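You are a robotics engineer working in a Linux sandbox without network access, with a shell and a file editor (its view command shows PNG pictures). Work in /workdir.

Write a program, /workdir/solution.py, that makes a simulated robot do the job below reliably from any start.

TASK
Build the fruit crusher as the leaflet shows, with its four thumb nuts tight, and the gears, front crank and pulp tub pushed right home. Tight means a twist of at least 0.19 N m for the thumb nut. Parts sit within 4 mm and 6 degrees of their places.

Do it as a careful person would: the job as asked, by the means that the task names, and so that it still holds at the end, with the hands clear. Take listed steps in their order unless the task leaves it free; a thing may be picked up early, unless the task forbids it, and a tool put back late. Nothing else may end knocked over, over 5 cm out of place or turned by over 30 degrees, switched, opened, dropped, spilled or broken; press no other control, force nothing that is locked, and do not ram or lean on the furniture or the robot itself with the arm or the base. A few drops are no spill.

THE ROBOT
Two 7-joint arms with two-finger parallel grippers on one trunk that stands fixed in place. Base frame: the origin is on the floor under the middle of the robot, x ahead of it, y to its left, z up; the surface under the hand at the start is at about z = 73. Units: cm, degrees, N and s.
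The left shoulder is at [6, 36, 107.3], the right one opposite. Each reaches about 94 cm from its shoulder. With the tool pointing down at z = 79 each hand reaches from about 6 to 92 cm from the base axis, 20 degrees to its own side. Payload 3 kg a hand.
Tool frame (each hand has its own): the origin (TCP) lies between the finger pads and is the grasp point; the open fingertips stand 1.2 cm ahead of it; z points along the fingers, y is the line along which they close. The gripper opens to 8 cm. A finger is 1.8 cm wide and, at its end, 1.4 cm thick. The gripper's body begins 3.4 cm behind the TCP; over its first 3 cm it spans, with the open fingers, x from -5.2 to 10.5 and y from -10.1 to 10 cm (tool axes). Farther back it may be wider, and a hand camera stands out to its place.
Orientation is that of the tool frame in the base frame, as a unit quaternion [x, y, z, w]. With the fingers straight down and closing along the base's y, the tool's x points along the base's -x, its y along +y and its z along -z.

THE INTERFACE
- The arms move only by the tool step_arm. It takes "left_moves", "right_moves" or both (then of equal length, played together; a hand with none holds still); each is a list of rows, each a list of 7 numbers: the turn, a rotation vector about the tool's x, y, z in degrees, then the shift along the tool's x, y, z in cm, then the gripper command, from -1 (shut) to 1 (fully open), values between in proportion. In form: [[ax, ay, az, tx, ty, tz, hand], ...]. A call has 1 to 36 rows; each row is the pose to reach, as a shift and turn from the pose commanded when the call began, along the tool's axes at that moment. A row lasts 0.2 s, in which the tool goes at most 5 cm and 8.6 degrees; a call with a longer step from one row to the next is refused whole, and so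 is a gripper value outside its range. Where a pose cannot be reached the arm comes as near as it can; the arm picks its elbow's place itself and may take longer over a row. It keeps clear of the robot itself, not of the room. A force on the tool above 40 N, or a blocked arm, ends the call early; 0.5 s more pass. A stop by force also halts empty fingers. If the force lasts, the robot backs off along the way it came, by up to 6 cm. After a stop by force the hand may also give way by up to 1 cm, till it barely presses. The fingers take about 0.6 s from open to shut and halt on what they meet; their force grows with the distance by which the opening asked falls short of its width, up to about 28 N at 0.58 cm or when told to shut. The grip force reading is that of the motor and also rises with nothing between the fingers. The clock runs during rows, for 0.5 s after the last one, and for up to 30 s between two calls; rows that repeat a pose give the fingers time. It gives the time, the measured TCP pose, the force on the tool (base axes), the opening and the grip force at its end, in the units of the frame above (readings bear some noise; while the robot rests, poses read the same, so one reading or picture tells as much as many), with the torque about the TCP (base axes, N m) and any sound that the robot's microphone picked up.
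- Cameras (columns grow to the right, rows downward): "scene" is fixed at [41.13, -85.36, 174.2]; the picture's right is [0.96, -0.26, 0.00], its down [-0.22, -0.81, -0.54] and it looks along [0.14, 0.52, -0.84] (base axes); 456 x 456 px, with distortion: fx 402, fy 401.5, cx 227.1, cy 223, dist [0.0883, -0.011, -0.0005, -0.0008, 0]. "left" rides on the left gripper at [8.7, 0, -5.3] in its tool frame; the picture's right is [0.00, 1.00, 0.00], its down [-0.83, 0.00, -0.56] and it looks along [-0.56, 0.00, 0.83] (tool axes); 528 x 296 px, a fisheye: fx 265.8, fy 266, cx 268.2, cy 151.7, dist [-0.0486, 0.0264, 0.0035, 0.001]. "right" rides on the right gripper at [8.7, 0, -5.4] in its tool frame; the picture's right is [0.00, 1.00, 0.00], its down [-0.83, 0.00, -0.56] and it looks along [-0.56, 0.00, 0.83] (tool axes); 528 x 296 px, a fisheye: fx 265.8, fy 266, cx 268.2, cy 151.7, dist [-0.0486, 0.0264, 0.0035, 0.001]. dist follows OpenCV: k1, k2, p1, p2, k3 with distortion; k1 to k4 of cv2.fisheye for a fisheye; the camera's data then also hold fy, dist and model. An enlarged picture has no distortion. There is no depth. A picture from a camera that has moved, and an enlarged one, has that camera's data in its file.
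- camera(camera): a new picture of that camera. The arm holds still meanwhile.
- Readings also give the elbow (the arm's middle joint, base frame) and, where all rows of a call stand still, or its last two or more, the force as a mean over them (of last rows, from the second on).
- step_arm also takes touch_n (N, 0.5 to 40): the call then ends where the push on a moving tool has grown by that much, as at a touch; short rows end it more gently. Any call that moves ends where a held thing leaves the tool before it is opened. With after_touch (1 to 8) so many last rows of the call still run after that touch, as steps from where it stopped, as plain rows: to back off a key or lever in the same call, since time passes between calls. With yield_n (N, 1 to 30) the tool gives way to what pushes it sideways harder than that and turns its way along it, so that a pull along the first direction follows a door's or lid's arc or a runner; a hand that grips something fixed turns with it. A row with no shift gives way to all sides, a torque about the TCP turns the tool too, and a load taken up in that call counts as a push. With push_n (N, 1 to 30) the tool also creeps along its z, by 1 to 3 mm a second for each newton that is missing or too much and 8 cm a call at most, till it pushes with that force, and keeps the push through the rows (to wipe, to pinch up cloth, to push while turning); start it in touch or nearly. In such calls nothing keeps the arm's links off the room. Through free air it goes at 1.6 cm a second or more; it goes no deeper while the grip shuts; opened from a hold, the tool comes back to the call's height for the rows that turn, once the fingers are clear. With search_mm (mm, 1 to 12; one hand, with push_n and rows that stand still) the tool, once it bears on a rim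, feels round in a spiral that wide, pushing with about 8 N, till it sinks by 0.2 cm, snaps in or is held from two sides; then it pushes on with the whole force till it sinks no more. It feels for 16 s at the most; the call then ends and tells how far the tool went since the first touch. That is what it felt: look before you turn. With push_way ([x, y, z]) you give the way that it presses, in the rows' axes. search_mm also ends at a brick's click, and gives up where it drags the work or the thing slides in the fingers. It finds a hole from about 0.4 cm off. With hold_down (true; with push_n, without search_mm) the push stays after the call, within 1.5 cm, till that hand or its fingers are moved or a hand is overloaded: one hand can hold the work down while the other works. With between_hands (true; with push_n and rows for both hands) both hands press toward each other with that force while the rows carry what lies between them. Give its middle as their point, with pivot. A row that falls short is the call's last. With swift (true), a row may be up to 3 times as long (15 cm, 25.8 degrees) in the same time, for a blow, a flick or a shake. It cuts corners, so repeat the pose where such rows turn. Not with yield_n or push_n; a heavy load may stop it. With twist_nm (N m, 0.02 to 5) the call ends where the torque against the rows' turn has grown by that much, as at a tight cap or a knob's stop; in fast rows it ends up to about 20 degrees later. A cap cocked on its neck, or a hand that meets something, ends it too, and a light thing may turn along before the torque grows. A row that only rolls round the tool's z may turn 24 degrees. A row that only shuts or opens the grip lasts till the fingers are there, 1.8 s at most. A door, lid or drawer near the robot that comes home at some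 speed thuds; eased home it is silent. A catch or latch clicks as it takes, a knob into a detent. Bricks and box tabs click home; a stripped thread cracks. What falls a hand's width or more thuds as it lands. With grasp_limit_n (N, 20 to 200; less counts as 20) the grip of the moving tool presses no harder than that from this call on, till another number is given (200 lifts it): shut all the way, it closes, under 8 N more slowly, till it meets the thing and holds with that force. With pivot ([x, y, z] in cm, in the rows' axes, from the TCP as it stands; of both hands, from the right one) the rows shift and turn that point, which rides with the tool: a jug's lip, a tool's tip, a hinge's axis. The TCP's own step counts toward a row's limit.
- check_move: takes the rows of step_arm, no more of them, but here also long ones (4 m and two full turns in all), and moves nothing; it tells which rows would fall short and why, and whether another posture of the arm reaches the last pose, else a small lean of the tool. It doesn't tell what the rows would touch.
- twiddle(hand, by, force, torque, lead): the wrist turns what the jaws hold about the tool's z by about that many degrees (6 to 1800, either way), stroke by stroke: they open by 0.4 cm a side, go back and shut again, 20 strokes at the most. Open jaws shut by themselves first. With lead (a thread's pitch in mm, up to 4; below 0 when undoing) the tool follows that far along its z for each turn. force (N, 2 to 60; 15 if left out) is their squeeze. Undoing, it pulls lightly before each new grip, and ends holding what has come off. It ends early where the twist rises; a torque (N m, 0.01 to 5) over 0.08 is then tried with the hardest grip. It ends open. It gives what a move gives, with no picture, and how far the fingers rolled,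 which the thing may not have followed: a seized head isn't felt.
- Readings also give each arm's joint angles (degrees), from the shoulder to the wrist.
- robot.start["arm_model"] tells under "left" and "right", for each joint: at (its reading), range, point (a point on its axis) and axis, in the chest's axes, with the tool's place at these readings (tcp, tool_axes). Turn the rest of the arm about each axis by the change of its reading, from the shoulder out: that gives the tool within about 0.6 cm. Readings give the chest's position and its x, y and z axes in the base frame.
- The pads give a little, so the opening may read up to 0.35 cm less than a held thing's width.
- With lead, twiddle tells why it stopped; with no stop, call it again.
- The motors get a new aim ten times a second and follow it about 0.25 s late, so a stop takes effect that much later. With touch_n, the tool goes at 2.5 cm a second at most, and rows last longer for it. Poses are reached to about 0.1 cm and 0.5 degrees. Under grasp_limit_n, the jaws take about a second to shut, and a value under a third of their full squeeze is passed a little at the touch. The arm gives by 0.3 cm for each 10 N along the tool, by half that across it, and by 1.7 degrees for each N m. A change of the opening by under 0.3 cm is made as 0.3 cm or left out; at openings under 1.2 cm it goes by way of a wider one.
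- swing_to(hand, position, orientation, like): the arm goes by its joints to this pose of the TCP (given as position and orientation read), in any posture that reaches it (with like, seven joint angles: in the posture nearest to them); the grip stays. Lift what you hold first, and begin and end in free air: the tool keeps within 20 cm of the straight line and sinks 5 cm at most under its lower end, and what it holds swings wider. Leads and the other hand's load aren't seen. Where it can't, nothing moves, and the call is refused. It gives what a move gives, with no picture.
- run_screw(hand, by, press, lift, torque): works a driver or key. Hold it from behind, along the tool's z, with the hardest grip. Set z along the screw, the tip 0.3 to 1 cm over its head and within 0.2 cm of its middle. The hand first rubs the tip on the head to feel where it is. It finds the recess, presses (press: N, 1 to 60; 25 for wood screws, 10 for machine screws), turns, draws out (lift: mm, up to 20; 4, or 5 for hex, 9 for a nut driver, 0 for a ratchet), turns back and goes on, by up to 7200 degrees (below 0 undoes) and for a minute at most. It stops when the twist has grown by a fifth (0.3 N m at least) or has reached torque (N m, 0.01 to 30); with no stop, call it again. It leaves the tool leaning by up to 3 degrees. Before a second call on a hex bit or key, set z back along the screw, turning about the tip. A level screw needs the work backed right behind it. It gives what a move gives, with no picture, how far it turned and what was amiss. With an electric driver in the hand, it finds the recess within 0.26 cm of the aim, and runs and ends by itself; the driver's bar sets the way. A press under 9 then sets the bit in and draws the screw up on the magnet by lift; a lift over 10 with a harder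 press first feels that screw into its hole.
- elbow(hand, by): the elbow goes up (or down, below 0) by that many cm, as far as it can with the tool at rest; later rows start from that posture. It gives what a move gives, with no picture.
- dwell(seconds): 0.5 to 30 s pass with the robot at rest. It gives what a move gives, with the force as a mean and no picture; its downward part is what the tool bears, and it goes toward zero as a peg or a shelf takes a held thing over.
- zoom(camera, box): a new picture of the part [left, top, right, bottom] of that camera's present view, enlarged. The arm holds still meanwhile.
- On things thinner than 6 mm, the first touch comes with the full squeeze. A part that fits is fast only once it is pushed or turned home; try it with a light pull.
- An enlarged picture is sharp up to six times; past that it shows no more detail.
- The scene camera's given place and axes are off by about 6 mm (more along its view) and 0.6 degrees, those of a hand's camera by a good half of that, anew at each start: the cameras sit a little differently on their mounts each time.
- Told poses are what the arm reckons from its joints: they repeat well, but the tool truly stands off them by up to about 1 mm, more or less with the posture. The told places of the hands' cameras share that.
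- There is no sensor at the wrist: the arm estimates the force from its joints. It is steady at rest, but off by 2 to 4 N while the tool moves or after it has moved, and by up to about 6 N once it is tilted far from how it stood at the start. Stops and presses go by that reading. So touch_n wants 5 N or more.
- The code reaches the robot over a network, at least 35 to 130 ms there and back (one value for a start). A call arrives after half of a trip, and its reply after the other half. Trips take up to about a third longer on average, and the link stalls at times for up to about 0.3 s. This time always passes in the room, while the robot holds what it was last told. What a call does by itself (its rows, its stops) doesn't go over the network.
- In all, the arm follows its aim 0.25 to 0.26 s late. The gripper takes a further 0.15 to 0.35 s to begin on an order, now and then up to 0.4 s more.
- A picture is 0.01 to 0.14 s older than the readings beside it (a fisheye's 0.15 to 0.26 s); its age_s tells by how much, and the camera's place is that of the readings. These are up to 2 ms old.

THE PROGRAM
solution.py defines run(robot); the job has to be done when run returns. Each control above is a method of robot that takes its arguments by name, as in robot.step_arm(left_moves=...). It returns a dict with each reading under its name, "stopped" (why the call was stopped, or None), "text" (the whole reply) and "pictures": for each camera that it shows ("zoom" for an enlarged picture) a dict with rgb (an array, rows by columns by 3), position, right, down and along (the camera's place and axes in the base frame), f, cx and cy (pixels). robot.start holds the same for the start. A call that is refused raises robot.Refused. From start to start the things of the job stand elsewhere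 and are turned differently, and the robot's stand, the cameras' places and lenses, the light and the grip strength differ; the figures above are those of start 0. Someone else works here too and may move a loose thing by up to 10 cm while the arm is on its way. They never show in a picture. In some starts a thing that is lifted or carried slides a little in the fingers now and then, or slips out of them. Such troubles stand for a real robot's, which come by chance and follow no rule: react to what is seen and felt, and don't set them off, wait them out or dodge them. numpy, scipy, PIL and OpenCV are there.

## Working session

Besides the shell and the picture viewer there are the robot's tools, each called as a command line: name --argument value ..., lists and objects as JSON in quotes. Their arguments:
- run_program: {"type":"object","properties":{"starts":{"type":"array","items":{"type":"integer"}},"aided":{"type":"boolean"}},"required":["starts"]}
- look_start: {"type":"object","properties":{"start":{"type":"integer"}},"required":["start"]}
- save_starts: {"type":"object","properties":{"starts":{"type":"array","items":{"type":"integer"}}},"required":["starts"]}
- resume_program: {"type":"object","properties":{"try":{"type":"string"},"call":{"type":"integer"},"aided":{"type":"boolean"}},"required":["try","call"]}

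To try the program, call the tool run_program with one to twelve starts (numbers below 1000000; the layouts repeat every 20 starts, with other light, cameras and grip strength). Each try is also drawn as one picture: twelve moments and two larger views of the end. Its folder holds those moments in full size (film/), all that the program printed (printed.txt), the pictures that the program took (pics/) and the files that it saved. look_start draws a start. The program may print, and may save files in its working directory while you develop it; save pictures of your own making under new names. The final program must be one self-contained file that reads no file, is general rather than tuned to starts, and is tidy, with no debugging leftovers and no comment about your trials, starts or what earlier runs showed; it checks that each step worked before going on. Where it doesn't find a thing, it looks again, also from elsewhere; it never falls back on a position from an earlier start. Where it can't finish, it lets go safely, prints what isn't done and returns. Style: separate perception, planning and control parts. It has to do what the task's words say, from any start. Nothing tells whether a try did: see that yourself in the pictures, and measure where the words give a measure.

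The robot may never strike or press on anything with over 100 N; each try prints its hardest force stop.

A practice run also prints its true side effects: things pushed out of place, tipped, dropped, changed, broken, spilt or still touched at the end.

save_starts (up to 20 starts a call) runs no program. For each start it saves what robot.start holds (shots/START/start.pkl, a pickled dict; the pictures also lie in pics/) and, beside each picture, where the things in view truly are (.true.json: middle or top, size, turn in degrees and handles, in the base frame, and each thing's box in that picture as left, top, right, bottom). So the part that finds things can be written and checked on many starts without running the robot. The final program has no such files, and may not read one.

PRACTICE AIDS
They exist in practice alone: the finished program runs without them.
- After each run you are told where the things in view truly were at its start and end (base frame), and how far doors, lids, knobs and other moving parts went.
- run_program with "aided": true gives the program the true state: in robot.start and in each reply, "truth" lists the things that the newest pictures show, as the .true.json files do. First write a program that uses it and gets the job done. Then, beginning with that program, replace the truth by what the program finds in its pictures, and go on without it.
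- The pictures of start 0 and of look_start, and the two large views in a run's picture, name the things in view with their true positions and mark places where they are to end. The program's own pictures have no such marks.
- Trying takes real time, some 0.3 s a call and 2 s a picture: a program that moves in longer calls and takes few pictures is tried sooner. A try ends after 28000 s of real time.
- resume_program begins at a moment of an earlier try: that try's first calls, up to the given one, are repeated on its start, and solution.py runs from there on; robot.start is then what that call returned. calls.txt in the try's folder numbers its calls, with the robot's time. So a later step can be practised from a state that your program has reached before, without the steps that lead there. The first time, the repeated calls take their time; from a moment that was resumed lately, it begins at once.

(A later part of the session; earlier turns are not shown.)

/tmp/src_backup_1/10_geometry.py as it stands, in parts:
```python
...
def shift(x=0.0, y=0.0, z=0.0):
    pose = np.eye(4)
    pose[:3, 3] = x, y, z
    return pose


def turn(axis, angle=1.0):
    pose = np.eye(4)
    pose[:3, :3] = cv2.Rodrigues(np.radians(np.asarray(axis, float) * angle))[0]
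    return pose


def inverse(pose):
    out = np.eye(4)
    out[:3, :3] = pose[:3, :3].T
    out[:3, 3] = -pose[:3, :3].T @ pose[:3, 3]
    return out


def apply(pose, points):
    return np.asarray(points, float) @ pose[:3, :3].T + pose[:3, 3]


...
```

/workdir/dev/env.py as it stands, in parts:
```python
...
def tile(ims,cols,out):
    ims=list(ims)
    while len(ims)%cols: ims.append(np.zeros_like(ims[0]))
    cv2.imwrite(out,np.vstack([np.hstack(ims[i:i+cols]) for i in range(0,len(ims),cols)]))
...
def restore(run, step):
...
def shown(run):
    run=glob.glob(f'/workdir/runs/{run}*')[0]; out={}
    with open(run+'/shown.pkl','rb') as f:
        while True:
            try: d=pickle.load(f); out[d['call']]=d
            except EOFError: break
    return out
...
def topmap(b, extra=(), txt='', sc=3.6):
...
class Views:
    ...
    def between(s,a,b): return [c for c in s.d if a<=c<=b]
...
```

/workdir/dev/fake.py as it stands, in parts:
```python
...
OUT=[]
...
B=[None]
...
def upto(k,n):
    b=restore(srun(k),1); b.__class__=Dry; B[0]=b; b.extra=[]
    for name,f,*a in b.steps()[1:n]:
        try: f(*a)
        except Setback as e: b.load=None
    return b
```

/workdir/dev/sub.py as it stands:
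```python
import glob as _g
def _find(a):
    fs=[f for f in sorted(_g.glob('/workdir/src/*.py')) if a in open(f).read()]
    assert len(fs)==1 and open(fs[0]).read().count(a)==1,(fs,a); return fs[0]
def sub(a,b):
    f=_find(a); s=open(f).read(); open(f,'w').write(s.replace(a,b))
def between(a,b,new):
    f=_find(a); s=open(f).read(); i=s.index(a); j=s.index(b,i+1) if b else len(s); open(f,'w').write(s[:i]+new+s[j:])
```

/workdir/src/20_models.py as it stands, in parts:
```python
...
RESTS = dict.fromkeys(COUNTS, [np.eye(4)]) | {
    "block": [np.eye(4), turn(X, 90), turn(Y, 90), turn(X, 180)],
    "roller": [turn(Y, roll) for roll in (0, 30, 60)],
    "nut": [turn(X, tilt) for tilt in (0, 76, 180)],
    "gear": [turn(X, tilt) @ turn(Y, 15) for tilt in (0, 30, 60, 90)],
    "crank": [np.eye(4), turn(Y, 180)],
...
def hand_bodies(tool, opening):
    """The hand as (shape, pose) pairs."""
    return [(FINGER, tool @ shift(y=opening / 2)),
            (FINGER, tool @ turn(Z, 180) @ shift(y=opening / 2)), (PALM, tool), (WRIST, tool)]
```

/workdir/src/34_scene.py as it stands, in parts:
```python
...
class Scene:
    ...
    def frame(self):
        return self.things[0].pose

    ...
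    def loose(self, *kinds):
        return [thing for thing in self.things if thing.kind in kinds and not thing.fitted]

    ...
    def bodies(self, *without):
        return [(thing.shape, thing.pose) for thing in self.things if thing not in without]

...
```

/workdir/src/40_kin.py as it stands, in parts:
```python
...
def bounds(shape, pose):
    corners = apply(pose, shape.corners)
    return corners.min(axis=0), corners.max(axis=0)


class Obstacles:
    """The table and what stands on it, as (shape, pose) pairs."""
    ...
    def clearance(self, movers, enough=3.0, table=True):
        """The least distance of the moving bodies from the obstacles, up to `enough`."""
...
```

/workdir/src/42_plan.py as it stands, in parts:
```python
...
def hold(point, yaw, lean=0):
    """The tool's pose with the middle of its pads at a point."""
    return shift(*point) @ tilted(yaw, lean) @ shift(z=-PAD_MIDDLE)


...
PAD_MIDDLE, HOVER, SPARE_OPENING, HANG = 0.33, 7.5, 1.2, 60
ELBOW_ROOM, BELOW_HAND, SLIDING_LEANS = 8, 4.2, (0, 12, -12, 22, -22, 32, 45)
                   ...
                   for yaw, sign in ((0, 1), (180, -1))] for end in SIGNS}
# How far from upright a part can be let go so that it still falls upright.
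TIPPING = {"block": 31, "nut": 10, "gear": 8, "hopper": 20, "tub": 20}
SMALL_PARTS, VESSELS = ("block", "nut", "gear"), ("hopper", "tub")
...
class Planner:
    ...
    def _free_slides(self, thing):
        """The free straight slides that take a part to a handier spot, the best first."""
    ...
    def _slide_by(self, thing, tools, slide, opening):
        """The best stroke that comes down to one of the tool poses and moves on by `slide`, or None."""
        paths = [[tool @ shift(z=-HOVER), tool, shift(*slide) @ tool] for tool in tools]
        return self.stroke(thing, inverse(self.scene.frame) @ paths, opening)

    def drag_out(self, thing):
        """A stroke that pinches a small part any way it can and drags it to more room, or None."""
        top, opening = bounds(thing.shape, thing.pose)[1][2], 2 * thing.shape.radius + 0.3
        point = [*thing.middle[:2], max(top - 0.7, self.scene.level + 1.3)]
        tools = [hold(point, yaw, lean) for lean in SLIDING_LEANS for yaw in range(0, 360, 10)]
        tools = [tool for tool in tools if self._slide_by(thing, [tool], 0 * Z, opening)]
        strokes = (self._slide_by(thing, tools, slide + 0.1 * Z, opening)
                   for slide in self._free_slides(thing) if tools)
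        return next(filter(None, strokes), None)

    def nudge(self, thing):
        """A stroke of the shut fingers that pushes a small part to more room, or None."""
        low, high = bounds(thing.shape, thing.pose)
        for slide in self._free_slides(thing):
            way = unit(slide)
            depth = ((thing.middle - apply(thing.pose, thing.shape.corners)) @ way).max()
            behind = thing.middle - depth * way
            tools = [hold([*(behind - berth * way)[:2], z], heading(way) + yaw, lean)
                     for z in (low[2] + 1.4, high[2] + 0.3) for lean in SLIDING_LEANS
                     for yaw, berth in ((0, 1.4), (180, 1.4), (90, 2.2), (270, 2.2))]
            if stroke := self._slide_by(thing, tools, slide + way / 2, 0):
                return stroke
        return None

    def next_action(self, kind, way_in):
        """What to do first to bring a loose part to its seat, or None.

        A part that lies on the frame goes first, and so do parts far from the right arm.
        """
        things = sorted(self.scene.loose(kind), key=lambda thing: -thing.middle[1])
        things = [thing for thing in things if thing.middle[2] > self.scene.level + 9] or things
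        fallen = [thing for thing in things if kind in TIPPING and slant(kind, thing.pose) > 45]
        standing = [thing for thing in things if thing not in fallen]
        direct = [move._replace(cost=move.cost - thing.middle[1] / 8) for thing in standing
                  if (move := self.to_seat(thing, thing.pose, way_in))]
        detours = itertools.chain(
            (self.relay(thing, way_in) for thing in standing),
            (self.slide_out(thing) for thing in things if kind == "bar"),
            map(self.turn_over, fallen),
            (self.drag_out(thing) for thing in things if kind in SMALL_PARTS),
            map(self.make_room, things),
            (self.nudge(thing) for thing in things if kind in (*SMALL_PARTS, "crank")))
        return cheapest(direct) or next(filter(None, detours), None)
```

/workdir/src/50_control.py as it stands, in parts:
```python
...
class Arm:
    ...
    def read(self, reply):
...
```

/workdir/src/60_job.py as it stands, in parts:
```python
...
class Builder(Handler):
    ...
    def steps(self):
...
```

View /workdir/view/m.png

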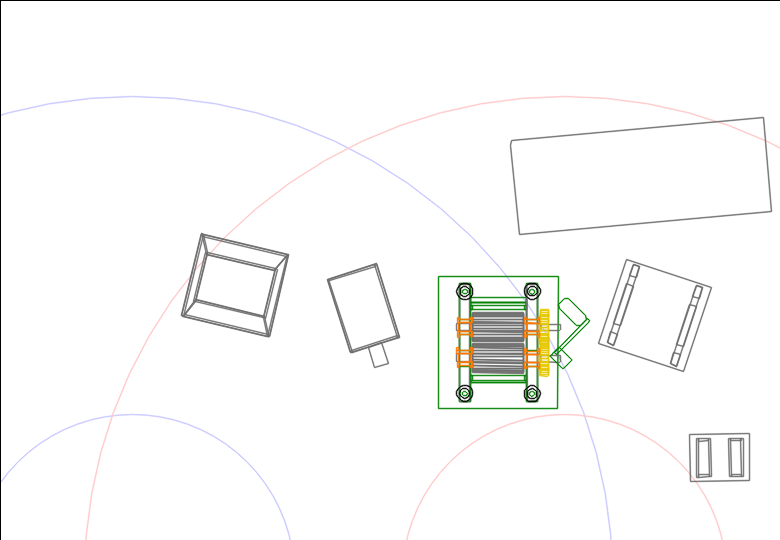

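```bash
cd /workdir && python3 - <<'E'
exec(open('dev/sub.py').read())
sub('''# How far from upright a part can be let go''','''# Where a part can be dragged by, whichever way the jaws close.
DRAG_POINTS = {"block": [(0, 0, 0)], "nut": [(0, 0, 0)], "gear": [(0, 0, 0)],
               "bar": [(8, 0, 0), (-8, 0, 0)], "roller": [(0, -8.5, 0), (0, 6.4, 0)],
               "crank": [(0, -1.45, 0), (7, -5.4, 0)]}
# How far from upright a part can be let go''')
between('''    def drag_out(self, thing):''','''    def nudge(self, thing):''','''    def drag_out(self, thing):
        """A stroke that pinches a part any way it can and drags it to more room, or None."""
        level, opening = self.scene.level, min(2 * thing.shape.radius + 0.3, 6.4)
        points = apply(thing.pose, DRAG_POINTS[thing.kind])
        if thing.kind in SMALL_PARTS:
            points[:, 2] = bounds(thing.shape, thing.pose)[1][2] - 0.7
        points[:, 2] = np.maximum(points[:, 2], level + 1.3)
        itself = Obstacles(level, [(thing.shape, thing.pose)])
        tools = [hold(point, yaw, lean) for lean in SLIDING_LEANS
                 for point in points for yaw in range(0, 360, 10)]
        tools = [tool for tool in tools if itself.clearance(hand_bodies(tool, opening), 1) > 0
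                 and self._slide_by(thing, [tool], 0 * Z, opening)]
        strokes = (self._slide_by(thing, tools, slide + 0.1 * Z, opening)
                   for slide in self._free_slides(thing) if tools)
        return next(filter(None, strokes), None)

''')
sub('''(self.drag_out(thing) for thing in things if kind in SMALL_PARTS)''','''(self.drag_out(thing) for thing in things if kind in DRAG_POINTS)''')
E
cat dev/t_fallen2.py; cat > /tmp/t.py <<'E'
exec(open('/workdir/dev/env.py').read())
run='048_start258'; b=restore(run,15); t=b.scene.loose('crank')[0]
t.pose=[d for d in shown(run).values() if d['txt']=='made out' and d['items'][0][0]=='crank'][0]['items'][0][1]
t0=time.time(); s=b.planner.drag_out(t); print(time.time()-t0, [x.round(1) for x in itertools.islice(b.planner._free_slides(t),5)])
if s: print(s.cost,s.arm.side,[(b.scene.frame@p)[:3,2:].T.round(2) for p in s.path])
E
python3 /tmp/t.py
```

```text
__name__='x'
exec(open('/workdir/dev/fake.py').read())
seed=int(sys.argv[1]); rng=np.random.default_rng(seed)
def place(b,t,att):
    ob=Obstacles(b.scene.level,b.scene.bodies(t))
    while True:
        p=b.scene.frame@shift(rng.uniform(-20,20),rng.uniform(-30,35))@turn(Z,rng.uniform(0,360))@shift(z=-bounds(t.shape,att)[0][2])@att
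        if not(ob.clearance([(t.shape,p)],1,False)>0.1 and np.abs(apply(inverse(b.scene.frame),p[:3,3])[:2]).max()>11): continue
        d=apply(turn(Z,rng.uniform(0,360)),X)*0.15
        for _ in range(70):
            q=shift(*d)@p
            if ob.clearance([(t.shape,q)],1,False)<0.03:
                if (inverse(b.scene.frame)@p)[0,3]>-24: return p
                break
            p=q
ims=[]
for k in rng.choice(20,int(sys.argv[2]),replace=False):
  for n,kind,atts in ((4,'block',RESTS['block']),(12,'nut',RESTS['nut'])):
    b=upto(k,n)
    for ai,att in enumerate(atts):
        B[0]=b; b.extra=[]
        saved=[(t,t.pose,t.fitted) for t in b.scene.things]; sa=[(a,a.tool,a.joints) for a in (b.left,b.right)]; arm=b.arm
        t=b.scene.loose(kind)[0]
        t.pose=p=place(b,t,att); OUT.clear(); name,f,*a=b.steps()[n]; t0=time.time(); im=topmap(b,[(t.shape,p,(255,0,255))],f'{k} {kind} {ai}')
        st=pickle.dumps((k,n,kind,p))
        try: f(*a)
        except Setback as e:
            OUT.append(f'FAIL({e})'); b.load=None; ims.append(im); open(f'/tmp/case_{seed}_{k}_{kind}{ai}.pkl','wb').write(st)
        near=min((o for o,_,_ in saved if o is not t),key=lambda o:Obstacles(0,[(o.shape,dict((x,y) for x,y,_ in saved)[o])]).clearance([(t.shape,p)],3,False))
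        print(k,kind,ai,apply(inverse(b.scene.frame),p[:3,3]).round(0),near.kind,f'{time.time()-t0:.0f}s',','.join(OUT),flush=True)
        for t,p,fi in saved: t.pose,t.fitted=p,fi
        for a,tl,j in sa: a.tool,a.joints=tl,j
        b.arm=arm
if ims: tile(ims,3,f'/tmp/fails_{seed}.png')
8.887443780899048 [array([-16.9,  -6.2,   0. ]), array([-12.2,  -4.4,   0. ]), array([-8.5, -3.1,  0. ]), array([ 7.8, -4.5,  0. ]), array([-12.8,  -2.3,   0. ])]
```

```bash
cd /workdir && cat >> /tmp/t.py <<'E'
it=Obstacles(b.scene.level,[(t.shape,t.pose)])
for p in apply(t.pose,DRAG_POINTS['crank']):
    p[2]=max(p[2],b.scene.level+1.3)
    for yaw in (80,90,100,260,270,280):
        for lean in (0,-12,-22) if yaw<180 else (12,22,32):
            tool=hold(p,yaw,lean); w=why(b,t,[tool,tool@shift(z=-HOVER)],6.4)
            print(p.round(1),yaw,lean,round(it.clearance(hand_bodies(tool,6.4),1),1),w[w.index(' r['):])
E
python3 /tmp/t.py | tr -s ' ' | tail -36
```

```text
[ 42.4 -35.4 75.7] 80 0 -0.3 r[35 35] palm-frame:0.1 palm-roller:-2.2 palm-gear:-1.6 palm-bar:0.1 palm-block:0.0 wrist-frame:-1.3 wrist-roller:-0.5 wrist-gear:-1.2 wrist-bar:-0.2 wrist-block:-1.3 wrist-nut:-1.6 fin-roller:-0.1 palm-nut:-0.1
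[ 42.4 -35.4 75.7] 80 -12 -0.3 r[40 38] fin-frame:0.1 palm-roller:-1.4 palm-gear:0.2 wrist-frame:-0.5 wrist-roller:-1.0 wrist-gear:-1.3 wrist-block:-0.4
[ 42.4 -35.4 75.7] 80 -22 -0.3 r[37 40] fin-frame:0.1 palm-roller:0.1 wrist-roller:-1.2 wrist-gear:-0.9
[ 42.4 -35.4 75.7] 90 0 0.1 r[35 35] palm-roller:-2.2 palm-gear:-1.1 wrist-frame:-1.2 wrist-roller:-0.5 wrist-gear:-1.2 wrist-bar:-0.2 wrist-block:-1.3 wrist-nut:-0.5 fin-roller:-0.4
[ 42.4 -35.4 75.7] 90 -12 0.1 r[40 40] palm-roller:-1.3 wrist-frame:-0.2 wrist-roller:-1.0 wrist-gear:-1.3 wrist-block:-0.2
[ 42.4 -35.4 75.7] 90 -22 0.1 r[39 40] palm-roller:0.2 wrist-roller:-1.3 wrist-gear:-0.8
[ 42.4 -35.4 75.7] 100 0 0.5 r[35 35] palm-frame:0.1 palm-roller:-2.2 palm-gear:-1.7 palm-bar:0.2 palm-block:-0.2 wrist-frame:-1.3 wrist-roller:-0.5 wrist-gear:-1.2 wrist-bar:-0.2 wrist-block:-1.3 fin-roller:-0.3 fin-gear:0.1
[ 42.4 -35.4 75.7] 100 -12 0.4 r[40 40] fin-frame:0.1 palm-roller:-2.0 palm-gear:-0.2 wrist-frame:-0.5 wrist-roller:-1.0 wrist-gear:-1.3 wrist-block:-0.4 fin-roller:0.1
[ 42.4 -35.4 75.7] 100 -22 0.4 r[38 40] fin-frame:0.1 palm-roller:-0.5 wrist-roller rack:0.1 wrist-roller:-1.2 wrist-gear:-0.8
[ 42.4 -35.4 75.7] 260 12 -0.3 r[40 38] fin-frame:0.1 palm-roller:-1.4 palm-gear:0.2 wrist-frame:-0.8 wrist-roller:-1.9 wrist-gear:-1.0 wrist-bar:-1.0 wrist-block:-1.0
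[ 42.4 -35.4 75.7] 260 22 -0.3 r[37 40] fin-frame:0.1 palm-roller:0.1 wrist-frame:-1.3 wrist-roller:-1.9 wrist-gear:-1.0 wrist-bar:-1.4 wrist-block:-1.4
[ 42.4 -35.4 75.7] 260 32 -0.3 r[35 40] fin-frame:0.1 wrist-frame:-1.0 wrist-roller:-1.1 wrist-gear:-1.5 wrist-bar:-1.5 wrist-block:-1.4
[ 42.4 -35.4 75.7] 270 12 0.1 r[40 40] palm-roller:-1.3 wrist-frame:-0.3 wrist-roller:-1.0 wrist-gear:-1.0 wrist-bar:-0.9 wrist-block:-0.9
[ 42.4 -35.4 75.7] 270 22 0.1 r[40 40] palm-roller:0.2 wrist-frame:-0.3 wrist-roller:-1.8 wrist-gear:-1.0 wrist-bar:-1.4 wrist-block:-0.9
[ 42.4 -35.4 75.7] 270 32 0.0 r[40 40] wrist-frame:-0.3 wrist-roller:-1.2 wrist-gear:-1.5 wrist-bar:-1.4 wrist-block:-0.9
[ 42.4 -35.4 75.7] 280 12 0.4 r[40 40] fin-frame:0.1 palm-roller:-2.0 palm-gear:-0.2 wrist-frame:-0.9 wrist-roller:-2.0 wrist-gear:-1.0 wrist-bar:-1.0 wrist-block:-1.1 fin-roller:0.1
[ 42.4 -35.4 75.7] 280 22 0.4 r[40 40] fin-frame:0.1 palm-roller:-0.5 wrist-frame:-1.1 wrist-roller:-1.9 wrist-gear:-1.0 wrist-bar:-1.4 wrist-block:-1.5
[ 42.4 -35.4 75.7] 280 32 0.4 r[40 40] fin-frame:0.0 wrist-frame:-0.9 wrist-roller:-1.2 wrist-gear:-1.5 wrist-bar:-1.5 wrist-block:-1.3
[ 50.1 -37.4 74.3] 80 0 -0.6 r[40 40] palm-roller:-0.9 wrist-roller:-0.1 wrist-gear:-1.1 wrist-block:0.0
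[ 50.1 -37.4 74.3] 80 -12 -0.6 r[40 40] wrist-gear:0.2
[ 50.1 -37.4 74.3] 80 -22 -0.6 r[40 40] wrist-roller rack:-0.2 wrist-roller:0.2
[ 50.1 -37.4 74.3] 90 0 -0.6 r[40 40] palm-roller:-0.9 wrist-roller:-0.1 wrist-gear:-0.9
[ 50.1 -37.4 74.3] 90 -12 -0.6 r[40 40] 
[ 50.1 -37.4 74.3] 90 -22 -0.6 r[40 40] wrist-roller rack:-0.5
[ 50.1 -37.4 74.3] 100 0 -0.6 r[40 40] palm-roller:-0.7 wrist-roller:-0.1 wrist-gear:-1.0
[ 50.1 -37.4 74.3] 100 -12 -0.5 r[40 40] wrist-roller rack:0.2 wrist-roller:0.2
[ 50.1 -37.4 74.3] 100 -22 -0.5 r[40 40] wrist-roller rack:-1.0
[ 50.1 -37.4 74.3] 260 12 -0.6 r[40 39] wrist-frame:-1.3 wrist-roller:-0.0 wrist-gear:-0.7 wrist-bar:0.1 wrist-nut:-0.6
[ 50.1 -37.4 74.3] 260 22 -0.6 r[40 40] wrist-frame:-1.1 wrist-roller rack:0.1 wrist-roller:0.1 wrist-gear:-1.1 wrist-bar:-0.8 wrist-nut:0.1
[ 50.1 -37.4 74.3] 260 32 -0.6 r[40 40] wrist-frame:-0.8 wrist-roller rack:-0.6 wrist-gear:-1.2 wrist-bar:0.1
[ 50.1 -37.4 74.3] 270 12 -0.6 r[40 40] wrist-frame:-1.1 wrist-roller:-0.9 wrist-gear:-1.0 wrist-bar:0.2 wrist-block:-0.6
[ 50.1 -37.4 74.3] 270 22 -0.6 r[40 40] wrist-frame:-1.0 wrist-roller rack:0.2 wrist-roller:-0.0 wrist-gear:-1.5 wrist-bar:-0.7 wrist-block:-0.6
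[ 50.1 -37.4 74.3] 270 32 -0.6 r[40 40] wrist-frame:-0.7 wrist-roller rack:-0.7 wrist-gear:-1.5 wrist-block:-0.6
[ 50.1 -37.4 74.3] 280 12 -0.5 r[40 40] wrist-frame:-1.5 wrist-roller:-1.0 wrist-gear:-1.0 wrist-bar:0.1 wrist-block:-1.5
[ 50.1 -37.4 74.3] 280 22 -0.5 r[40 40] wrist-frame:-1.3 wrist-roller rack:0.2 wrist-roller:-0.8 wrist-gear:-1.4 wrist-bar:-0.8 wrist-block:-1.4
[ 50.1 -37.4 74.3] 280 32 -0.5 r[40 40] wrist-frame:-0.8 wrist-roller rack:-0.5 wrist-roller:-0.6 wrist-gear:-1.4 wrist-bar:0.1 wrist-block:-0.7
```

```bash
cd /workdir && python3 - <<'E'
exec(open('dev/sub.py').read())
sub('''               "crank": [(0, -1.45, 0), (7, -5.4, 0)]}''','''               "crank": [(0, -1.2, 0), (3.7, -2.6, 0), (7.3, -3.4, 0), (7, -5.7, 0), (7, -7, 0)]}''')
between('''    def drag_out(self, thing):''','''    def nudge(self, thing):''','''    def drag_out(self, thing):
        """A stroke that pinches a part any way it can and drags it to more room, or None."""
        points, openings = apply(thing.pose, DRAG_POINTS[thing.kind]), (3.6, 5.2)
        if thing.kind in SMALL_PARTS:
            points[:, 2] = bounds(thing.shape, thing.pose)[1][2] - 0.7
            openings = [2 * thing.shape.radius + 0.3]
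        points[:, 2] = np.maximum(points[:, 2], self.scene.level + 1.3)
        itself = Obstacles(self.scene.level, [(thing.shape, thing.pose)])
        tools = [hold(point, yaw, lean) for lean in SLIDING_LEANS
                 for point in points for yaw in range(0, 360, 10)]
        for opening in openings:
            free = [tool for tool in tools if itself.clearance(hand_bodies(tool, opening), 1) > 0
                    and self._slide_by(thing, [tool], 0 * Z, opening)]
            for slide in self._free_slides(thing) if free else ():
                if stroke := self._slide_by(thing, free, slide + 0.1 * Z, opening):
                    return stroke
        return None

''')
E
python3 /tmp/t.py | head -4
cat > dev/t_fallen3.py <<'E'
# long parts fallen beside the frame: t_fallen3.py SEED N
import sys
_a=sys.argv[1:]; __name__='x'
exec(open('/workdir/dev/fake.py').read())
seed=int(_a[0]); rng=np.random.default_rng(seed)
def place(b,t,att):
    ob=Obstacles(b.scene.level,b.scene.bodies(t))
    while True:
        p=b.scene.frame@shift(rng.uniform(-16,8),rng.uniform(-22,-10))@turn(Z,rng.uniform(0,360))@shift(z=-bounds(t.shape,att)[0][2])@att@shift(*-t.shape.middle*[1,1,0])
        if 0.02<ob.clearance([(t.shape,p)],3,False)<1.5: return p
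ims=[]
for k in rng.choice(20,int(_a[1]),replace=False):
  for n,kind,atts in ((6,'roller',RESTS['roller'][:1]),(14,'gear',RESTS['gear'][::3]),(15,'crank',RESTS['crank'])):
    b=upto(k,n)
    for ai,att in enumerate(atts):
        B[0]=b; b.extra=[]
        saved=[(t,t.pose,t.fitted) for t in b.scene.things]; sa=[(a,a.tool,a.joints) for a in (b.left,b.right)]; arm=b.arm
        t=b.scene.loose(kind)[0]
        t.pose=p=place(b,t,att); OUT.clear(); name,f,*a=b.steps()[n]; t0=time.time(); im=topmap(b,[(t.shape,p,(255,0,255))],f'{k} {kind} {ai}')
        st=pickle.dumps((k,n,kind,p))
        try: f(*a)
        except Setback as e:
            OUT.append(f'FAIL({e})'); b.load=None; ims.append(im); open(f'/tmp/case_{seed}_{k}_{kind}{ai}.pkl','wb').write(st)
        print(k,kind,ai,apply(inverse(b.scene.frame)@p,t.shape.middle).round(0),f'{time.time()-t0:.0f}s',','.join(OUT),flush=True)
        for t,p,fi in saved: t.pose,t.fitted=p,fi
        for a,tl,j in sa: a.tool,a.joints=tl,j
        b.arm=arm
if ims: tile(ims,3,f'/tmp/fails_{seed}.png')
E
(timeout 500 python3 dev/t_fallen3.py 11 4 > /tmp/v.txt 2>&1 & timeout 500 python3 dev/t_fallen3.py 12 4 > /tmp/f.txt 2>&1; wait); cat /tmp/v.txt /tmp/f.txt | cut -c1-200
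```

```text
19.89500141143799 [array([-16.9,  -6.2,   0. ]), array([-12.2,  -4.4,   0. ]), array([-8.5, -3.1,  0. ]), array([ 7.8, -4.5,  0. ]), array([-12.8,  -2.3,   0. ])]
1.3396716727479698 right [array([[  0.  ,   0.21,  -0.98],
       [ 48.9 , -40.63,  81.98]]), array([[  0.  ,   0.21,  -0.98],
       [ 48.9 , -39.07,  74.65]]), array([[  0.  ,   0.21,  -0.98],
2 roller 0 [ -9. -20.   2.] 1s L8.8,[unreach 6/30],[jump j7 278]
2 gear 0 [ -6. -20.   3.] 1s R5.8,sR1.7
2 gear 1 [ -8. -22.   1.] 8s L2.7~,L5.6~,R0.7,sR1.7
2 crank 0 [ -8. -19.   1.] 9s L5.4~,R0.3,sR0.6
2 crank 1 [-12. -16.   1.] 8s L3.6~,R0.3,sR0.6
9 roller 0 [-13. -15.   2.] 1s R5.9,[jump j1 61],[hit -1.6@18/20],[hit -1.6@0/19]
9 gear 0 [ -8. -14.   3.] 1s R7.9,sR1.7
9 gear 1 [-15. -12.   1.] 3s L6.6~,R0.6,sR1.7
9 crank 0 [ -7. -16.   1.] 1s R4.2,sR0.6
9 crank 1 [ -9. -12.   1.] 1s R5.6,[unreach 5/20END],[unreach 3/13],[jump j1 71],sR0.6,[unreach 2/15],[jump j1 70]
17 roller 0 [ -3. -19.   2.] 15s R4.1~,R5.0~,R6.4
17 gear 0 [  5. -13.   3.] 7s R0.2>,R9.1,sR1.7
17 gear 1 [ -6. -13.   1.] 2s R7.1~,R4.5,sR1.7
17 crank 0 [-12. -15.   1.] 1s R5.7,sR0.6
17 crank 1 [ -5. -21.   1.] 1s R7.2,sR0.6
15 roller 0 [ -8. -20.   2.] 0s R10.0,[jump j5 124]
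15 gear 0 [ -6. -20.   3.] 1s R7.5,sR1.7
15 gear 1 [  3. -19.   1.] 2s R7.3~,R2.8,sR1.7
15 crank 0 [  5. -17.   1.] 8s R2.9~,R1.7,sR0.6
15 crank 1 [  5. -18.   1.] 8s R3.1~,R1.6,sR0.6
4 roller 0 [ -8. -19.   2.] 0s R8.3,[jump j5 75]
4 gear 0 [-13. -11.   3.] 1s R9.3,sR1.7
4 gear 1 [-11. -14.   1.] 3s L8.4~,R2.4,sR1.7
4 crank 0 [-13. -13.   1.] 7s R2.4~,R0.9,sR0.6
4 crank 1 [ -4. -17.   1.] 1s R6.1,sR0.6
18 roller 0 [  5. -14.   2.] 5s R2.3>,R8.5,[unreach 2/10],[jump j3 72]
18 gear 0 [ -1. -17.   3.] 1s R9.3,sR1.7
18 gear 1 [  3. -14.   1.] 2s R7.2~,R4.8,sR1.7
18 crank 0 [ -9. -12.   1.] 1s R8.9,sR0.6
18 crank 1 [ -8. -15.   1.] 9s R5.0~,[unreach 2/10],[jump j5 108],[jump j5 106],[unreach 1/15],R0.8,sR0.6
19 roller 0 [ -8. -17.   2.] 0s R7.2
19 gear 0 [ -6. -12.   3.] 8s R0.2>,R8.4,sR1.7
19 gear 1 [ -0. -14.   1.] 3s R6.7~,R3.3,sR1.7
19 crank 0 [-10. -11.   1.] 1s R9.2,sR0.6
19 crank 1 [-14. -13.   1.] 1s R7.4,sR0.6
10 roller 0 [  4. -15.   2.] 15s R1.7>,R1.5>,[hit -0.7@0/8],L7.1~,R2.2
10 gear 0 [  5. -18.   3.] 6s R4.5~,R5.2,sR1.7
10 gear 1 [  4. -13.   1.] 32s R2.0>,sR2.0,R2.1>,R3.5~,R5.6~,R-1.3,sR1.7
10 crank 0 [-11. -21.   1.] 5s R2.2~,R4.8,sR0.6
10 crank 1 [ -9. -20.   1.] 7s R5.1~,R4.9,sR0.6Exception ignored on flushing sys.stdout:
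BrokenPipeError: [Errno 32] Broken pipe
```

```bash
cd /workdir; f() { grep -av 'dwell\|zoom' | sed 's/ M \[[^]]*\]//; s/  \. //; s/ j \[[^]]*\]//' | tr -s ' ' | cut -c1-200; }; for s in 256 257 258; do echo == $s; grep -a -B18 'SETBACK.*jaws missed' runs/048_start$s/log.txt | f; grep -a -m1 'make out' runs/048_start$s/log.txt | cut -c1-100; done; echo == 252;  grep -a -B16 -A22 "SETBACK.*sit in the hand" runs/048_start252/log.txt | f
```

```text
== 256
[348 850s] frame [-0.01 0. 0.04 -0. 0.02 0. ] 0.747
[348 850s] inspect nut [ 8.52 5.59 15.04 -0.36 -0.44 0.06] 0.823
[348 850s] ===== 10 front left thumb nut
[348 851s] action Move right nut [48.69 22.25 74.55] -2.505 direct
[349 853s] step_arm r 10 [ 0.07 -0.2 26.03 5.99 28.75 13.67 -0.04] p [48.71 22.33 83.84] F [-1.4 0.7 -1.4] w 3.91 g 0.0 
[351 855s] locate nut [ 0.13 -0.03 -0.06 -0.23 0.02 -2.54] 0.833
[352 856s] step_arm r 5 [ 0.41 0.09 2.34 -0.09 -0.08 3.68 -0.04] p [48.79 22.24 80.17] F [-1.6 -0.3 -1.2] w 3.91 g 0.1 
[353 858s] step_arm r 11 [-0.15 -0.39 0.27 -0.06 0.01 4. -0.04] {'touch_n': 10} p [48.86 22.22 76.19] F [-1. 0.1 -0.9] w 3.91 g 0.0 
[354 858s] step_arm r 1 [ 0. 0. 0. 0. 0. 0. -1.] p [48.86 22.21 76.18] F [-1.2 -0.2 -0.7] w 0.0 g 20.1 
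[355 859s] step_arm r 1 [ 0. 0. 0. 0. 0. 0. -0.14] p [48.86 22.21 76.18] F [-1.2 -0.2 -0.8] w 3.4 g 0.1 
[356 860s] step_arm r 8 [ 0. 0. 0. 0. 0. -7.5 -0.14] p [48.82 22.25 83.64] F [-1.1 -0.6 -1.7] w 3.4 g 0.0 
[358 862s] locate nut [ 0.33 0.2 -0.04 -0.24 -0.12 0.22] 0.116
[358 862s] SETBACK front left thumb nut the jaws missed the nut
[375 890s] make out nut [([37.0, 19.0, 74.0], [0.07, 0.96, 0.27], 0.82, True), ([37.0, 19.0, 74.0], 
== 257
[403 989s] ===== 10 front left thumb nut
[403 990s] action Move left nut [68.28 21.12 74.71] -2.278 direct
[404 993s] step_arm r 15 [ 2.68 0.74 13.66 -17.15 -52.2 -8.88 -0.04] p [ 68.42 -63.16 103.92] F [2. 0.9 1.9] w 3.98 g 0.1 
[405 995s] step_arm r 14 [ 2.5 2.27 13.58 23.67 -43.59 -10.46 -0.04] p [ 20.06 -75.95 111.82] F [3.6 1.8 0. ] w 3.98 g 0.1 
[406 996s] elbow r 0 {'by': 30} p [ 20.1 -75.96 111.78] F [ 1.4 0. -0.5] w 3.98 g 0.1 
[406 996s] T right hand out of reach, approached as far as the arm can: row 1
[407 998s] step_arm l 21 [ -0.17 0.12 69.59 23.56 -69.11 27.81 -0.04] p [68.26 20.97 83.93] F [ 1. 2.6 -0.4] w 3.86 g 0.0 
[409 1000s] locate nut [-0.01 -0.01 -0.13 0.44 0.21 -0.17] 0.815
[410 1001s] step_arm l 5 [-0.34 0.45 0.1 -0.02 0.07 3.68 -0.04] p [68.3 21.04 80.24] F [0. 1.9 0.3] w 3.86 g 0.0 
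[411 1002s] step_arm l 10 [-0.03 0.08 0.1 0.02 0.04 3.98 -0.04] {'touch_n': 10} p [68.26 21.17 76.22] F [ 0.1 -0.5 -1. ] w 3.86 g 0.1 
[412 1003s] step_arm l 1 [ 0. 0. 0. 0. 0. 0. -1.] p [68.29 21.18 76.25] F [0.3 1.7 0.3] w 0.0 g 21.3 
[413 1003s] step_arm l 1 [ 0. 0. 0. 0. 0. 0. -0.14] p [68.28 21.18 76.25] F [0.2 1.7 0.2] w 3.39 g 0.0 
[414 1004s] step_arm l 8 [ 0. 0. 0. 0. 0. -7.5 -0.14] p [68.34 21.13 83.72] F [ 0.3 0.3 -0.5] w 3.39 g 0.0 
[416 1006s] locate nut [ 0. 0. 0. -0. 0. -0.] 0.0
[416 1006s] SETBACK front left thumb nut the jaws missed the nut
[429 1027s] make out nut [([76.3, 22.8, 74.5], [-0.0, -0.0, -1.0], 0.75, True), ([76.3, 22.8, 74.5],
== 258
[364 877s] frame [ 0. -0. 0.02 0.02 -0.02 -0.02] 0.685
[364 877s] inspect nut [ 8.52 5.61 15.05 0.63 0.1 -0.04] 0.755
[364 877s] ===== 10 front left thumb nut
[364 878s] action Move right nut [25.86 9.46 74.62] -0.84 direct
[365 881s] step_arm r 13 [ 0.12 -0.25 81.48 -24.36 31.65 13.64 -0.04] p [25.85 9.46 83.75] F [ 0.8 -0.5 0. ] w 3.94 g 0.0 
[367 882s] locate nut [-0.06 0.02 -0. -0.09 -0.37 1.59] 0.847
[368 883s] step_arm r 4 [ 0.09 -0.14 -1.7 0.12 0.04 3.46 -0.04] p [25.8 9.48 80.33] F [ 0.4 -0.3 0.4] w 3.94 g 0.0 
[369 884s] step_arm r 11 [ 0.09 -0.14 -0.21 0.03 0. 4.03 -0.04] {'touch_n': 10} p [25.74 9.55 76.26] F [ 0.7 -0.9 0.6] w 3.94 g 0.0 
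[370 885s] step_arm r 1 [ 0. 0. 0. 0. 0. 0. -1.] p [25.75 9.54 76.25] F [ 0.9 -0.9 0.6] w 0.0 g 29.5 
[371 885s] step_arm r 1 [ 0. 0. 0. 0. 0. 0. -0.14] p [25.75 9.54 76.26] F [ 0.9 -0.9 0.6] w 3.39 g 0.1 
[372 886s] step_arm r 8 [ 0. 0. 0. 0. -0. -7.5 -0.14] p [25.72 9.5 83.77] F [ 1.2 -0.6 -0.2] w 3.39 g 0.0 
[374 888s] locate nut [ 0. 0. 0. -0. -0. 0.] -0.0
[374 888s] SETBACK front left thumb nut the jaws missed the nut
[393 922s] make out nut [([21.1, 6.6, 74.2], [0.02, 0.96, 0.27], 0.84, True), ([21.1, 6.6, 74.2], [0
== 252
[478 1451s] step_arm l 13 [ 5.11 -1.19 -76.63 43.1 7.7 -7.47 1. ] p [ 19.99 75.96 111.75] F [ 1.1 -1.5 -2.5] w 8.0 g 0.0 
[479 1452s] elbow l 0 {'by': 30} p [ 19.98 75.99 111.74] F [ 0.7 -2.5 -1.5] w 8.0 g 0.1 
[479 1452s] T left hand out of reach, approached as far as the arm can: row 1
[480 1454s] step_arm r 17 [-1.96 5.53 -7.79 3.91 61.63 7.49 0.1 ] p [ 71.4 -41.75 104.18] F [-2. -2.1 1.9] w 4.45 g 0.2 
[481 1455s] step_arm r 17 [ 2.61 9.78 -2.43 34.69 23.78 26.54 0.1 ] p [68.28 2.63 82.01] F [-0.4 0.6 0.1] w 4.45 g 0.0 
[483 1457s] locate nut [-0.11 0.03 -0.08 0.22 0. -0.29] 0.931
[484 1458s] step_arm r 5 [ 0.1 0.21 0.28 -0.05 -0.1 3.77 0.1 ] p [67.62 3.29 78.33] F [0.2 0. 0.9] w 4.45 g 0.0 
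[485 1459s] step_arm r 10 [ 0.1 0.21 0.28 0.02 -0.02 3.96 0.1 ] {'touch_n': 10} p [66.94 4.1 74.44] F [-1. -0.4 0.6] w 4.45 g 0.0 
[486 1460s] step_arm r 1 [ 0. 0. 0. 0. 0. 0. -1.] p [66.95 4.07 74.48] F [-1.4 -0.7 1.1] w 3.19 g 27.0 
[487 1462s] step_arm r 1 [ 0. 0. 0. 0. 0. 0. -0.26] p [66.95 4.07 74.48] F [-1.5 -0.6 1.1] w 3.19 g 16.3 
[488 1465s] step_arm r 7 [ 0. 0. 0. 1.34 -0.01 -4.82 -0.26] p [66.93 4.08 79.52] F [-0.3 -1.7 -0.1] w 3.19 g 15.6 
[490 1468s] load nut [-0.1 -0.31 -0.09 -0.89 -1.31 0.61] 0.323
[490 1468s] SETBACK front right thumb nut the nut doesn't sit in the hand as it should
[492 1472s] step_arm r 1 [ 0. 0. 0. 0. 0. 0. -1.] p [66.93 4.07 79.49] F [-0.4 -1.6 0. ] w 3.19 g 26.6 
[493 1476s] step_arm r 8 [ 0. 0. 0. 1.07 -0.01 -3.85 -1. ] {'touch_n': 25} p [66.93 4.07 83.52] F [-0.8 -0.1 0.3] w 3.19 g 26.9 
[494 1479s] step_arm r 4 [ 0. 0. 0. 0.26 0.01 -0.97 -1. ] p [66.99 4.09 84.54] F [-0.4 0.1 3.1] w 3.19 g 26.6 
[495 1484s] step_arm r 13 [ 0.16 0.06 -0.08 -1.34 -0.04 4.88 -1. ] {'touch_n': 14} p [66.87 4.01 79.42] F [-0.8 -1.2 1.1] w 3.19 g 26.8 
[496 1490s] step_arm r 14 [ 0.16 0.06 -0.08 -1.32 0.1 4.76 -1. ] {'touch_n': 10} p [66.94 4.11 74.49] F [-0.7 -1.2 2.6] w 3.19 g 26.5 
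[497 1491s] step_arm r 1 [0. 0. 0. 0. 0. 0. 0.] p [66.93 4.11 74.48] F [-0.9 -1.1 2.3] w 3.99 g 0.0 
[498 1492s] step_arm r 8 [ 0. 0. 0. 0. 0. -7.5 0. ] p [68.35 2.6 81.77] F [-1.3 0.2 2.3] w 3.99 g 0.0 
[500 1493s] locate nut [ 0.01 0.02 0.11 0.05 0.38 -4.87] 0.476
[500 1495s] action Move right nut [66.9 4.15 74.17] 2.457 DETOUR
[501 1498s] step_arm r 15 [ 16.42 -7.04 -84.08 2.19 -0.01 -0.01 -0.04] p [66.95 4.22 82.38] F [-1.2 -0.2 2.8] w 3.99 g 0.1 
[503 1499s] locate nut [ 0.06 0.04 0.11 -0.05 -0.35 4.65] 0.358
[503 1499s] SETBACK front right thumb nut the nut is not where it was
[505 1501s] step_arm r 8 [ 0. 0. 0. 0.49 0.01 -3.97 -0.04] {'touch_n': 25} p [66.91 4.2 86.32] F [-0.2 -1. 1.3] w 3.99 g 0.0 
[506 1502s] step_arm r 17 [ 2.45 1.99 36.53 30.34 -41.7 -10.38 -0.04] p [ 68.05 -46.5 100.31] F [-1.1 -1.1 -1. ] w 3.99 g 0.0 
[507 1504s] step_arm r 16 [ -9.97 -2.85 59.62 48.75 -30.47 -1.68 -0.04] p [ 19.78 -75.67 111.49] F [ 0.2 -1.4 -0.5] w 3.99 g 0.0 
[508 1506s] step_arm l 13 [ -9.09 7.48 45.49 0.93 -45.29 0.51 1. ] p [ 58.79 52.5 111.05] F [ 0.2 -2. -0.9] w 8.0 g 0.2 
```

```bash
cd /workdir && f() { grep -av 'dwell\|zoom' | sed 's/ M \[[^]]*\]//; s/  \. //' | tr -s ' ' | cut -c1-230; }; for s in 250 259; do echo == $s; grep -a -B10 -A14 "SETBACK.*hand's way" runs/048_start$s/log.txt | f; done
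```

```text
== 250
[262 552s] frame [ 0.01 -0.02 -0.02 0.07 -0.05 -0.04] 0.721
[262 552s] inspect bar [ 0.02 5.58 12.97 0.01 -0.1 -0.44] 0.899
[262 552s] ===== 8 right keeper bar
[262 553s] action Stroke left bar [40.53 -7.82 73.5 ] 2.917 DETOUR
[263 556s] step_arm r 14 [ 5.66 0.17 28.45 -2.29 -50.17 -9.2 -0.38] p [ 57.1 -50.01 102.86] F [-0.6 0.9 -0.4] w 2.48 g 0.0 j [-15 0 1 125 -5 56 18] 
[264 558s] step_arm r 13 [ -3.95 1.75 31.25 19.94 -41.18 -5.97 -0.38] p [ 20.01 -75.99 111.78] F [ 0.1 -0.2 -0.6] w 2.48 g 0.1 j [-44 -26 -23 136 -11 68 -1] 
[265 560s] step_arm l 16 [ -5.74 -14.85 22.53 13.54 -52.49 18.4 1. ] p [58.67 37.98 93.23] F [-0.1 1.3 -0.8] w 8.01 g 0.1 j [ -8 7 8 134 -27 37 59] 
[266 562s] step_arm l 16 [ 14.93 -8.32 20.41 41.05 -24.64 0.73 1. ] p [41.52 -4.57 79.55] F [ 0.5 -0.1 0. ] w 8.01 g 0.1 j [ 29 29 20 128 -63 30 118] 
[267 564s] step_arm l 13 [ 0.22 -0.1 0.18 1.75 0.01 4.67 1. ] {'touch_n': 10} p [41.52 -4.63 75.46] F [-1.2 -0.3 0.3] w 8.01 g 0.0 j [ 47 33 0 126 -60 21 118] stopped in row 13 (left hand): the force on the tool changed by as much
[267 564s] T stopped in row 13 (left hand): the force on the tool changed by as much as was asked; the commanded pose now lies on the row's line, as far along as the tool got
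[267 564s] SETBACK right keeper bar something is in the hand's way
[269 567s] step_arm l 8 [ 0. 0. 0. -1.38 -0.03 -3.76 1. ] {'touch_n': 25} p [41.51 -4.62 79.43] F [ 0.1 0.5 -1.4] w 8.01 g 0.1 j [ 45 27 3 129 -55 23 113] 
[269 572s] action Stroke right bar [40.53 -7.82 73.5 ] 0.367 DETOUR
[270 576s] step_arm l 16 [-20.34 5.57 -19.77 -30.78 37.45 -3.03 1. ] p [59.45 38.63 92.66] F [ 0.7 1.2 -0.1] w 8.01 g 0.1 j [ 12 9 -11 132 -32 38 64] 
[271 578s] step_arm l 16 [ 9.39 19.49 -22.57 4.7 56.72 -8.38 1. ] p [ 19.86 75.71 111.84] F [ 0.7 -0.1 1.1] w 8.01 g 0.1 j [-22 -33 -41 136 -23 72 9] 
[272 579s] elbow l 0 {'by': 30} p [ 19.9 75.72 111.78] F [0.4 0.6 0.2] w 8.01 g 0.2 j [-39 -28 -28 136 -14 69 1] 
[272 579s] T left hand out of reach, approached as far as the arm can: row 1
[273 581s] step_arm r 16 [ 23.76 5.82 -93.62 17.62 52.32 18.06 -0.28] p [ 56.61 -34.63 93.61] F [-1.2 -0.5 0.3] w 2.87 g 0.0 j [ -4 10 11 126 -24 59 -13] 
[274 583s] step_arm r 15 [ 19.9 3.19 -64.97 -9.11 44.82 1.52 -0.28] p [37.37 4.94 81.25] F [-1.6 0. 0.9] w 2.87 g 0.1 j [ 29 35 31 115 -42 66 -17] 
[275 584s] elbow r 0 {'by': 30} p [37.36 4.96 81.26] F [-1.1 0.8 -0.9] w 2.87 g 0.0 j [ 34 33 26 115 -39 64 -19] 
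[275 584s] T right hand out of reach, approached as far as the arm can: row 1
[276 586s] step_arm r 19 [ 0.04 0.12 0.07 -0.04 -0. 7.57 -0.28] {'touch_n': 10} p [38.26 1.36 74.65] F [-0.7 1.3 1.4] w 2.87 g 0.1 j [ 34 38 21 118 -45 56 -15] 
[277 587s] step_arm r 1 [ 0. 0. 0. 0. 0. 0. -1.] p [38.26 1.36 74.65] F [-0.5 1.3 1.4] w 1.65 g 36.0 j [ 34 38 21 118 -45 56 -15] 
[278 589s] step_arm r 8 [-0.03 0.03 0.06 -2.52 -0. -1.6 -1. ] {'touch_n': 14} p [37.54 4.21 74.75] F [-1.1 -1. -0.4] w 1.65 g 36.0 j [ 36 41 22 114 -43 59 -15] 
== 259
[152 324s] inspect block [ 2.58 -5.65 11.19 -0.22 -0.27 0.27] 0.934
[152 324s] ===== 4 front right bearing block
[152 324s] action Move right block [ 53.38 -11.58 74.35] 3.548 direct
[153 326s] step_arm r 14 [ -0.37 -0.06 -74.87 14.11 19.22 9.69 -0.07] p [ 53.49 -11.53 82.71] F [-0.9 0.7 0.5] w 3.7 g 0.1 j [ -4 25 29 129 -24 30 -31] 
[155 328s] locate block [ 0.08 -0.03 -0.1 0.01 -0.05 -0.02] 0.908
[156 329s] step_arm r 4 [ 0.19 0.16 -0.27 0.1 -0. 3.57 -0.07] p [ 53.47 -11.57 79.17] F [0.7 0.7 1.3] w 3.7 g 0.0 j [ -1 30 25 128 -29 27 -28] 
[157 330s] step_arm r 11 [-0.25 -0.03 0.14 0.04 0.02 4.01 -0.07] {'touch_n': 10} p [ 53.53 -11.65 76.79] F [ 1.1 -0.6 0.5] w 3.67 g 0.1 j [ 1 34 22 127 -31 24 -26] stopped in row 9 (right hand): the force on the tool changed by as
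[157 330s] T stopped in row 9 (right hand): the force on the tool changed by as much as was asked; the commanded pose now lies on the row's line, as far along as the tool got
[157 330s] SETBACK front right bearing block something is in the hand's way
[159 332s] step_arm r 8 [ 0. 0. 0. 0. -0.02 -4. -0.07] {'touch_n': 25} p [ 53.42 -11.59 80.76] F [-1.1 -1.4 -2.4] w 3.7 g 0.0 j [ -2 28 27 129 -27 28 -29] 
[159 332s] action Move right block [ 53.46 -11.62 74.26] 4.352 direct
[160 334s] step_arm r 15 [-0.64 19.66 87.99 6.37 3.67 -8.01 -0.07] p [ 48.3 -16.86 88.75] F [ 2.4 0.7 -0.7] w 3.7 g 0.0 j [ 2 12 23 131 -8 56 44] 
[161 336s] step_arm r 16 [-19.59 -0.42 90.42 -4.89 7.34 3.67 -0.07] p [ 53.43 -11.6 82.64] F [-0.8 -0.1 1.3] w 3.7 g 0.0 j [ 61 26 -31 129 26 31 113] 
[162 337s] elbow r 0 {'by': 30} p [ 53.41 -11.59 82.64] F [-0.8 -0.1 1.3] w 3.7 g 0.0 j [ 61 26 -31 129 26 31 113] 
[162 337s] T right hand out of reach, approached as far as the arm can: row 1
[164 338s] locate block [ 0.54 0.28 -0.02 0.13 0.01 -0.07] 0.142
[164 339s] SETBACK front right bearing block the block is not where it was
[166 341s] step_arm r 8 [ 0. 0. 0. -0.01 -0. -4. -0.07] {'touch_n': 25} p [ 53.41 -11.59 86.68] F [ 1.9 1.9 -0.5] w 3.7 g 0.1 j [ 64 20 -36 130 21 35 117] 
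[167 343s] step_arm r 19 [ 34.21 15.31 -128.24 1.13 1.46 -24.33 1. ] p [ 55.24 -10.89 111.02] F [2.1 1.1 0.2] w 8.01 g 0.0 j [ 44 22 -21 82 6 107 -5] 
```

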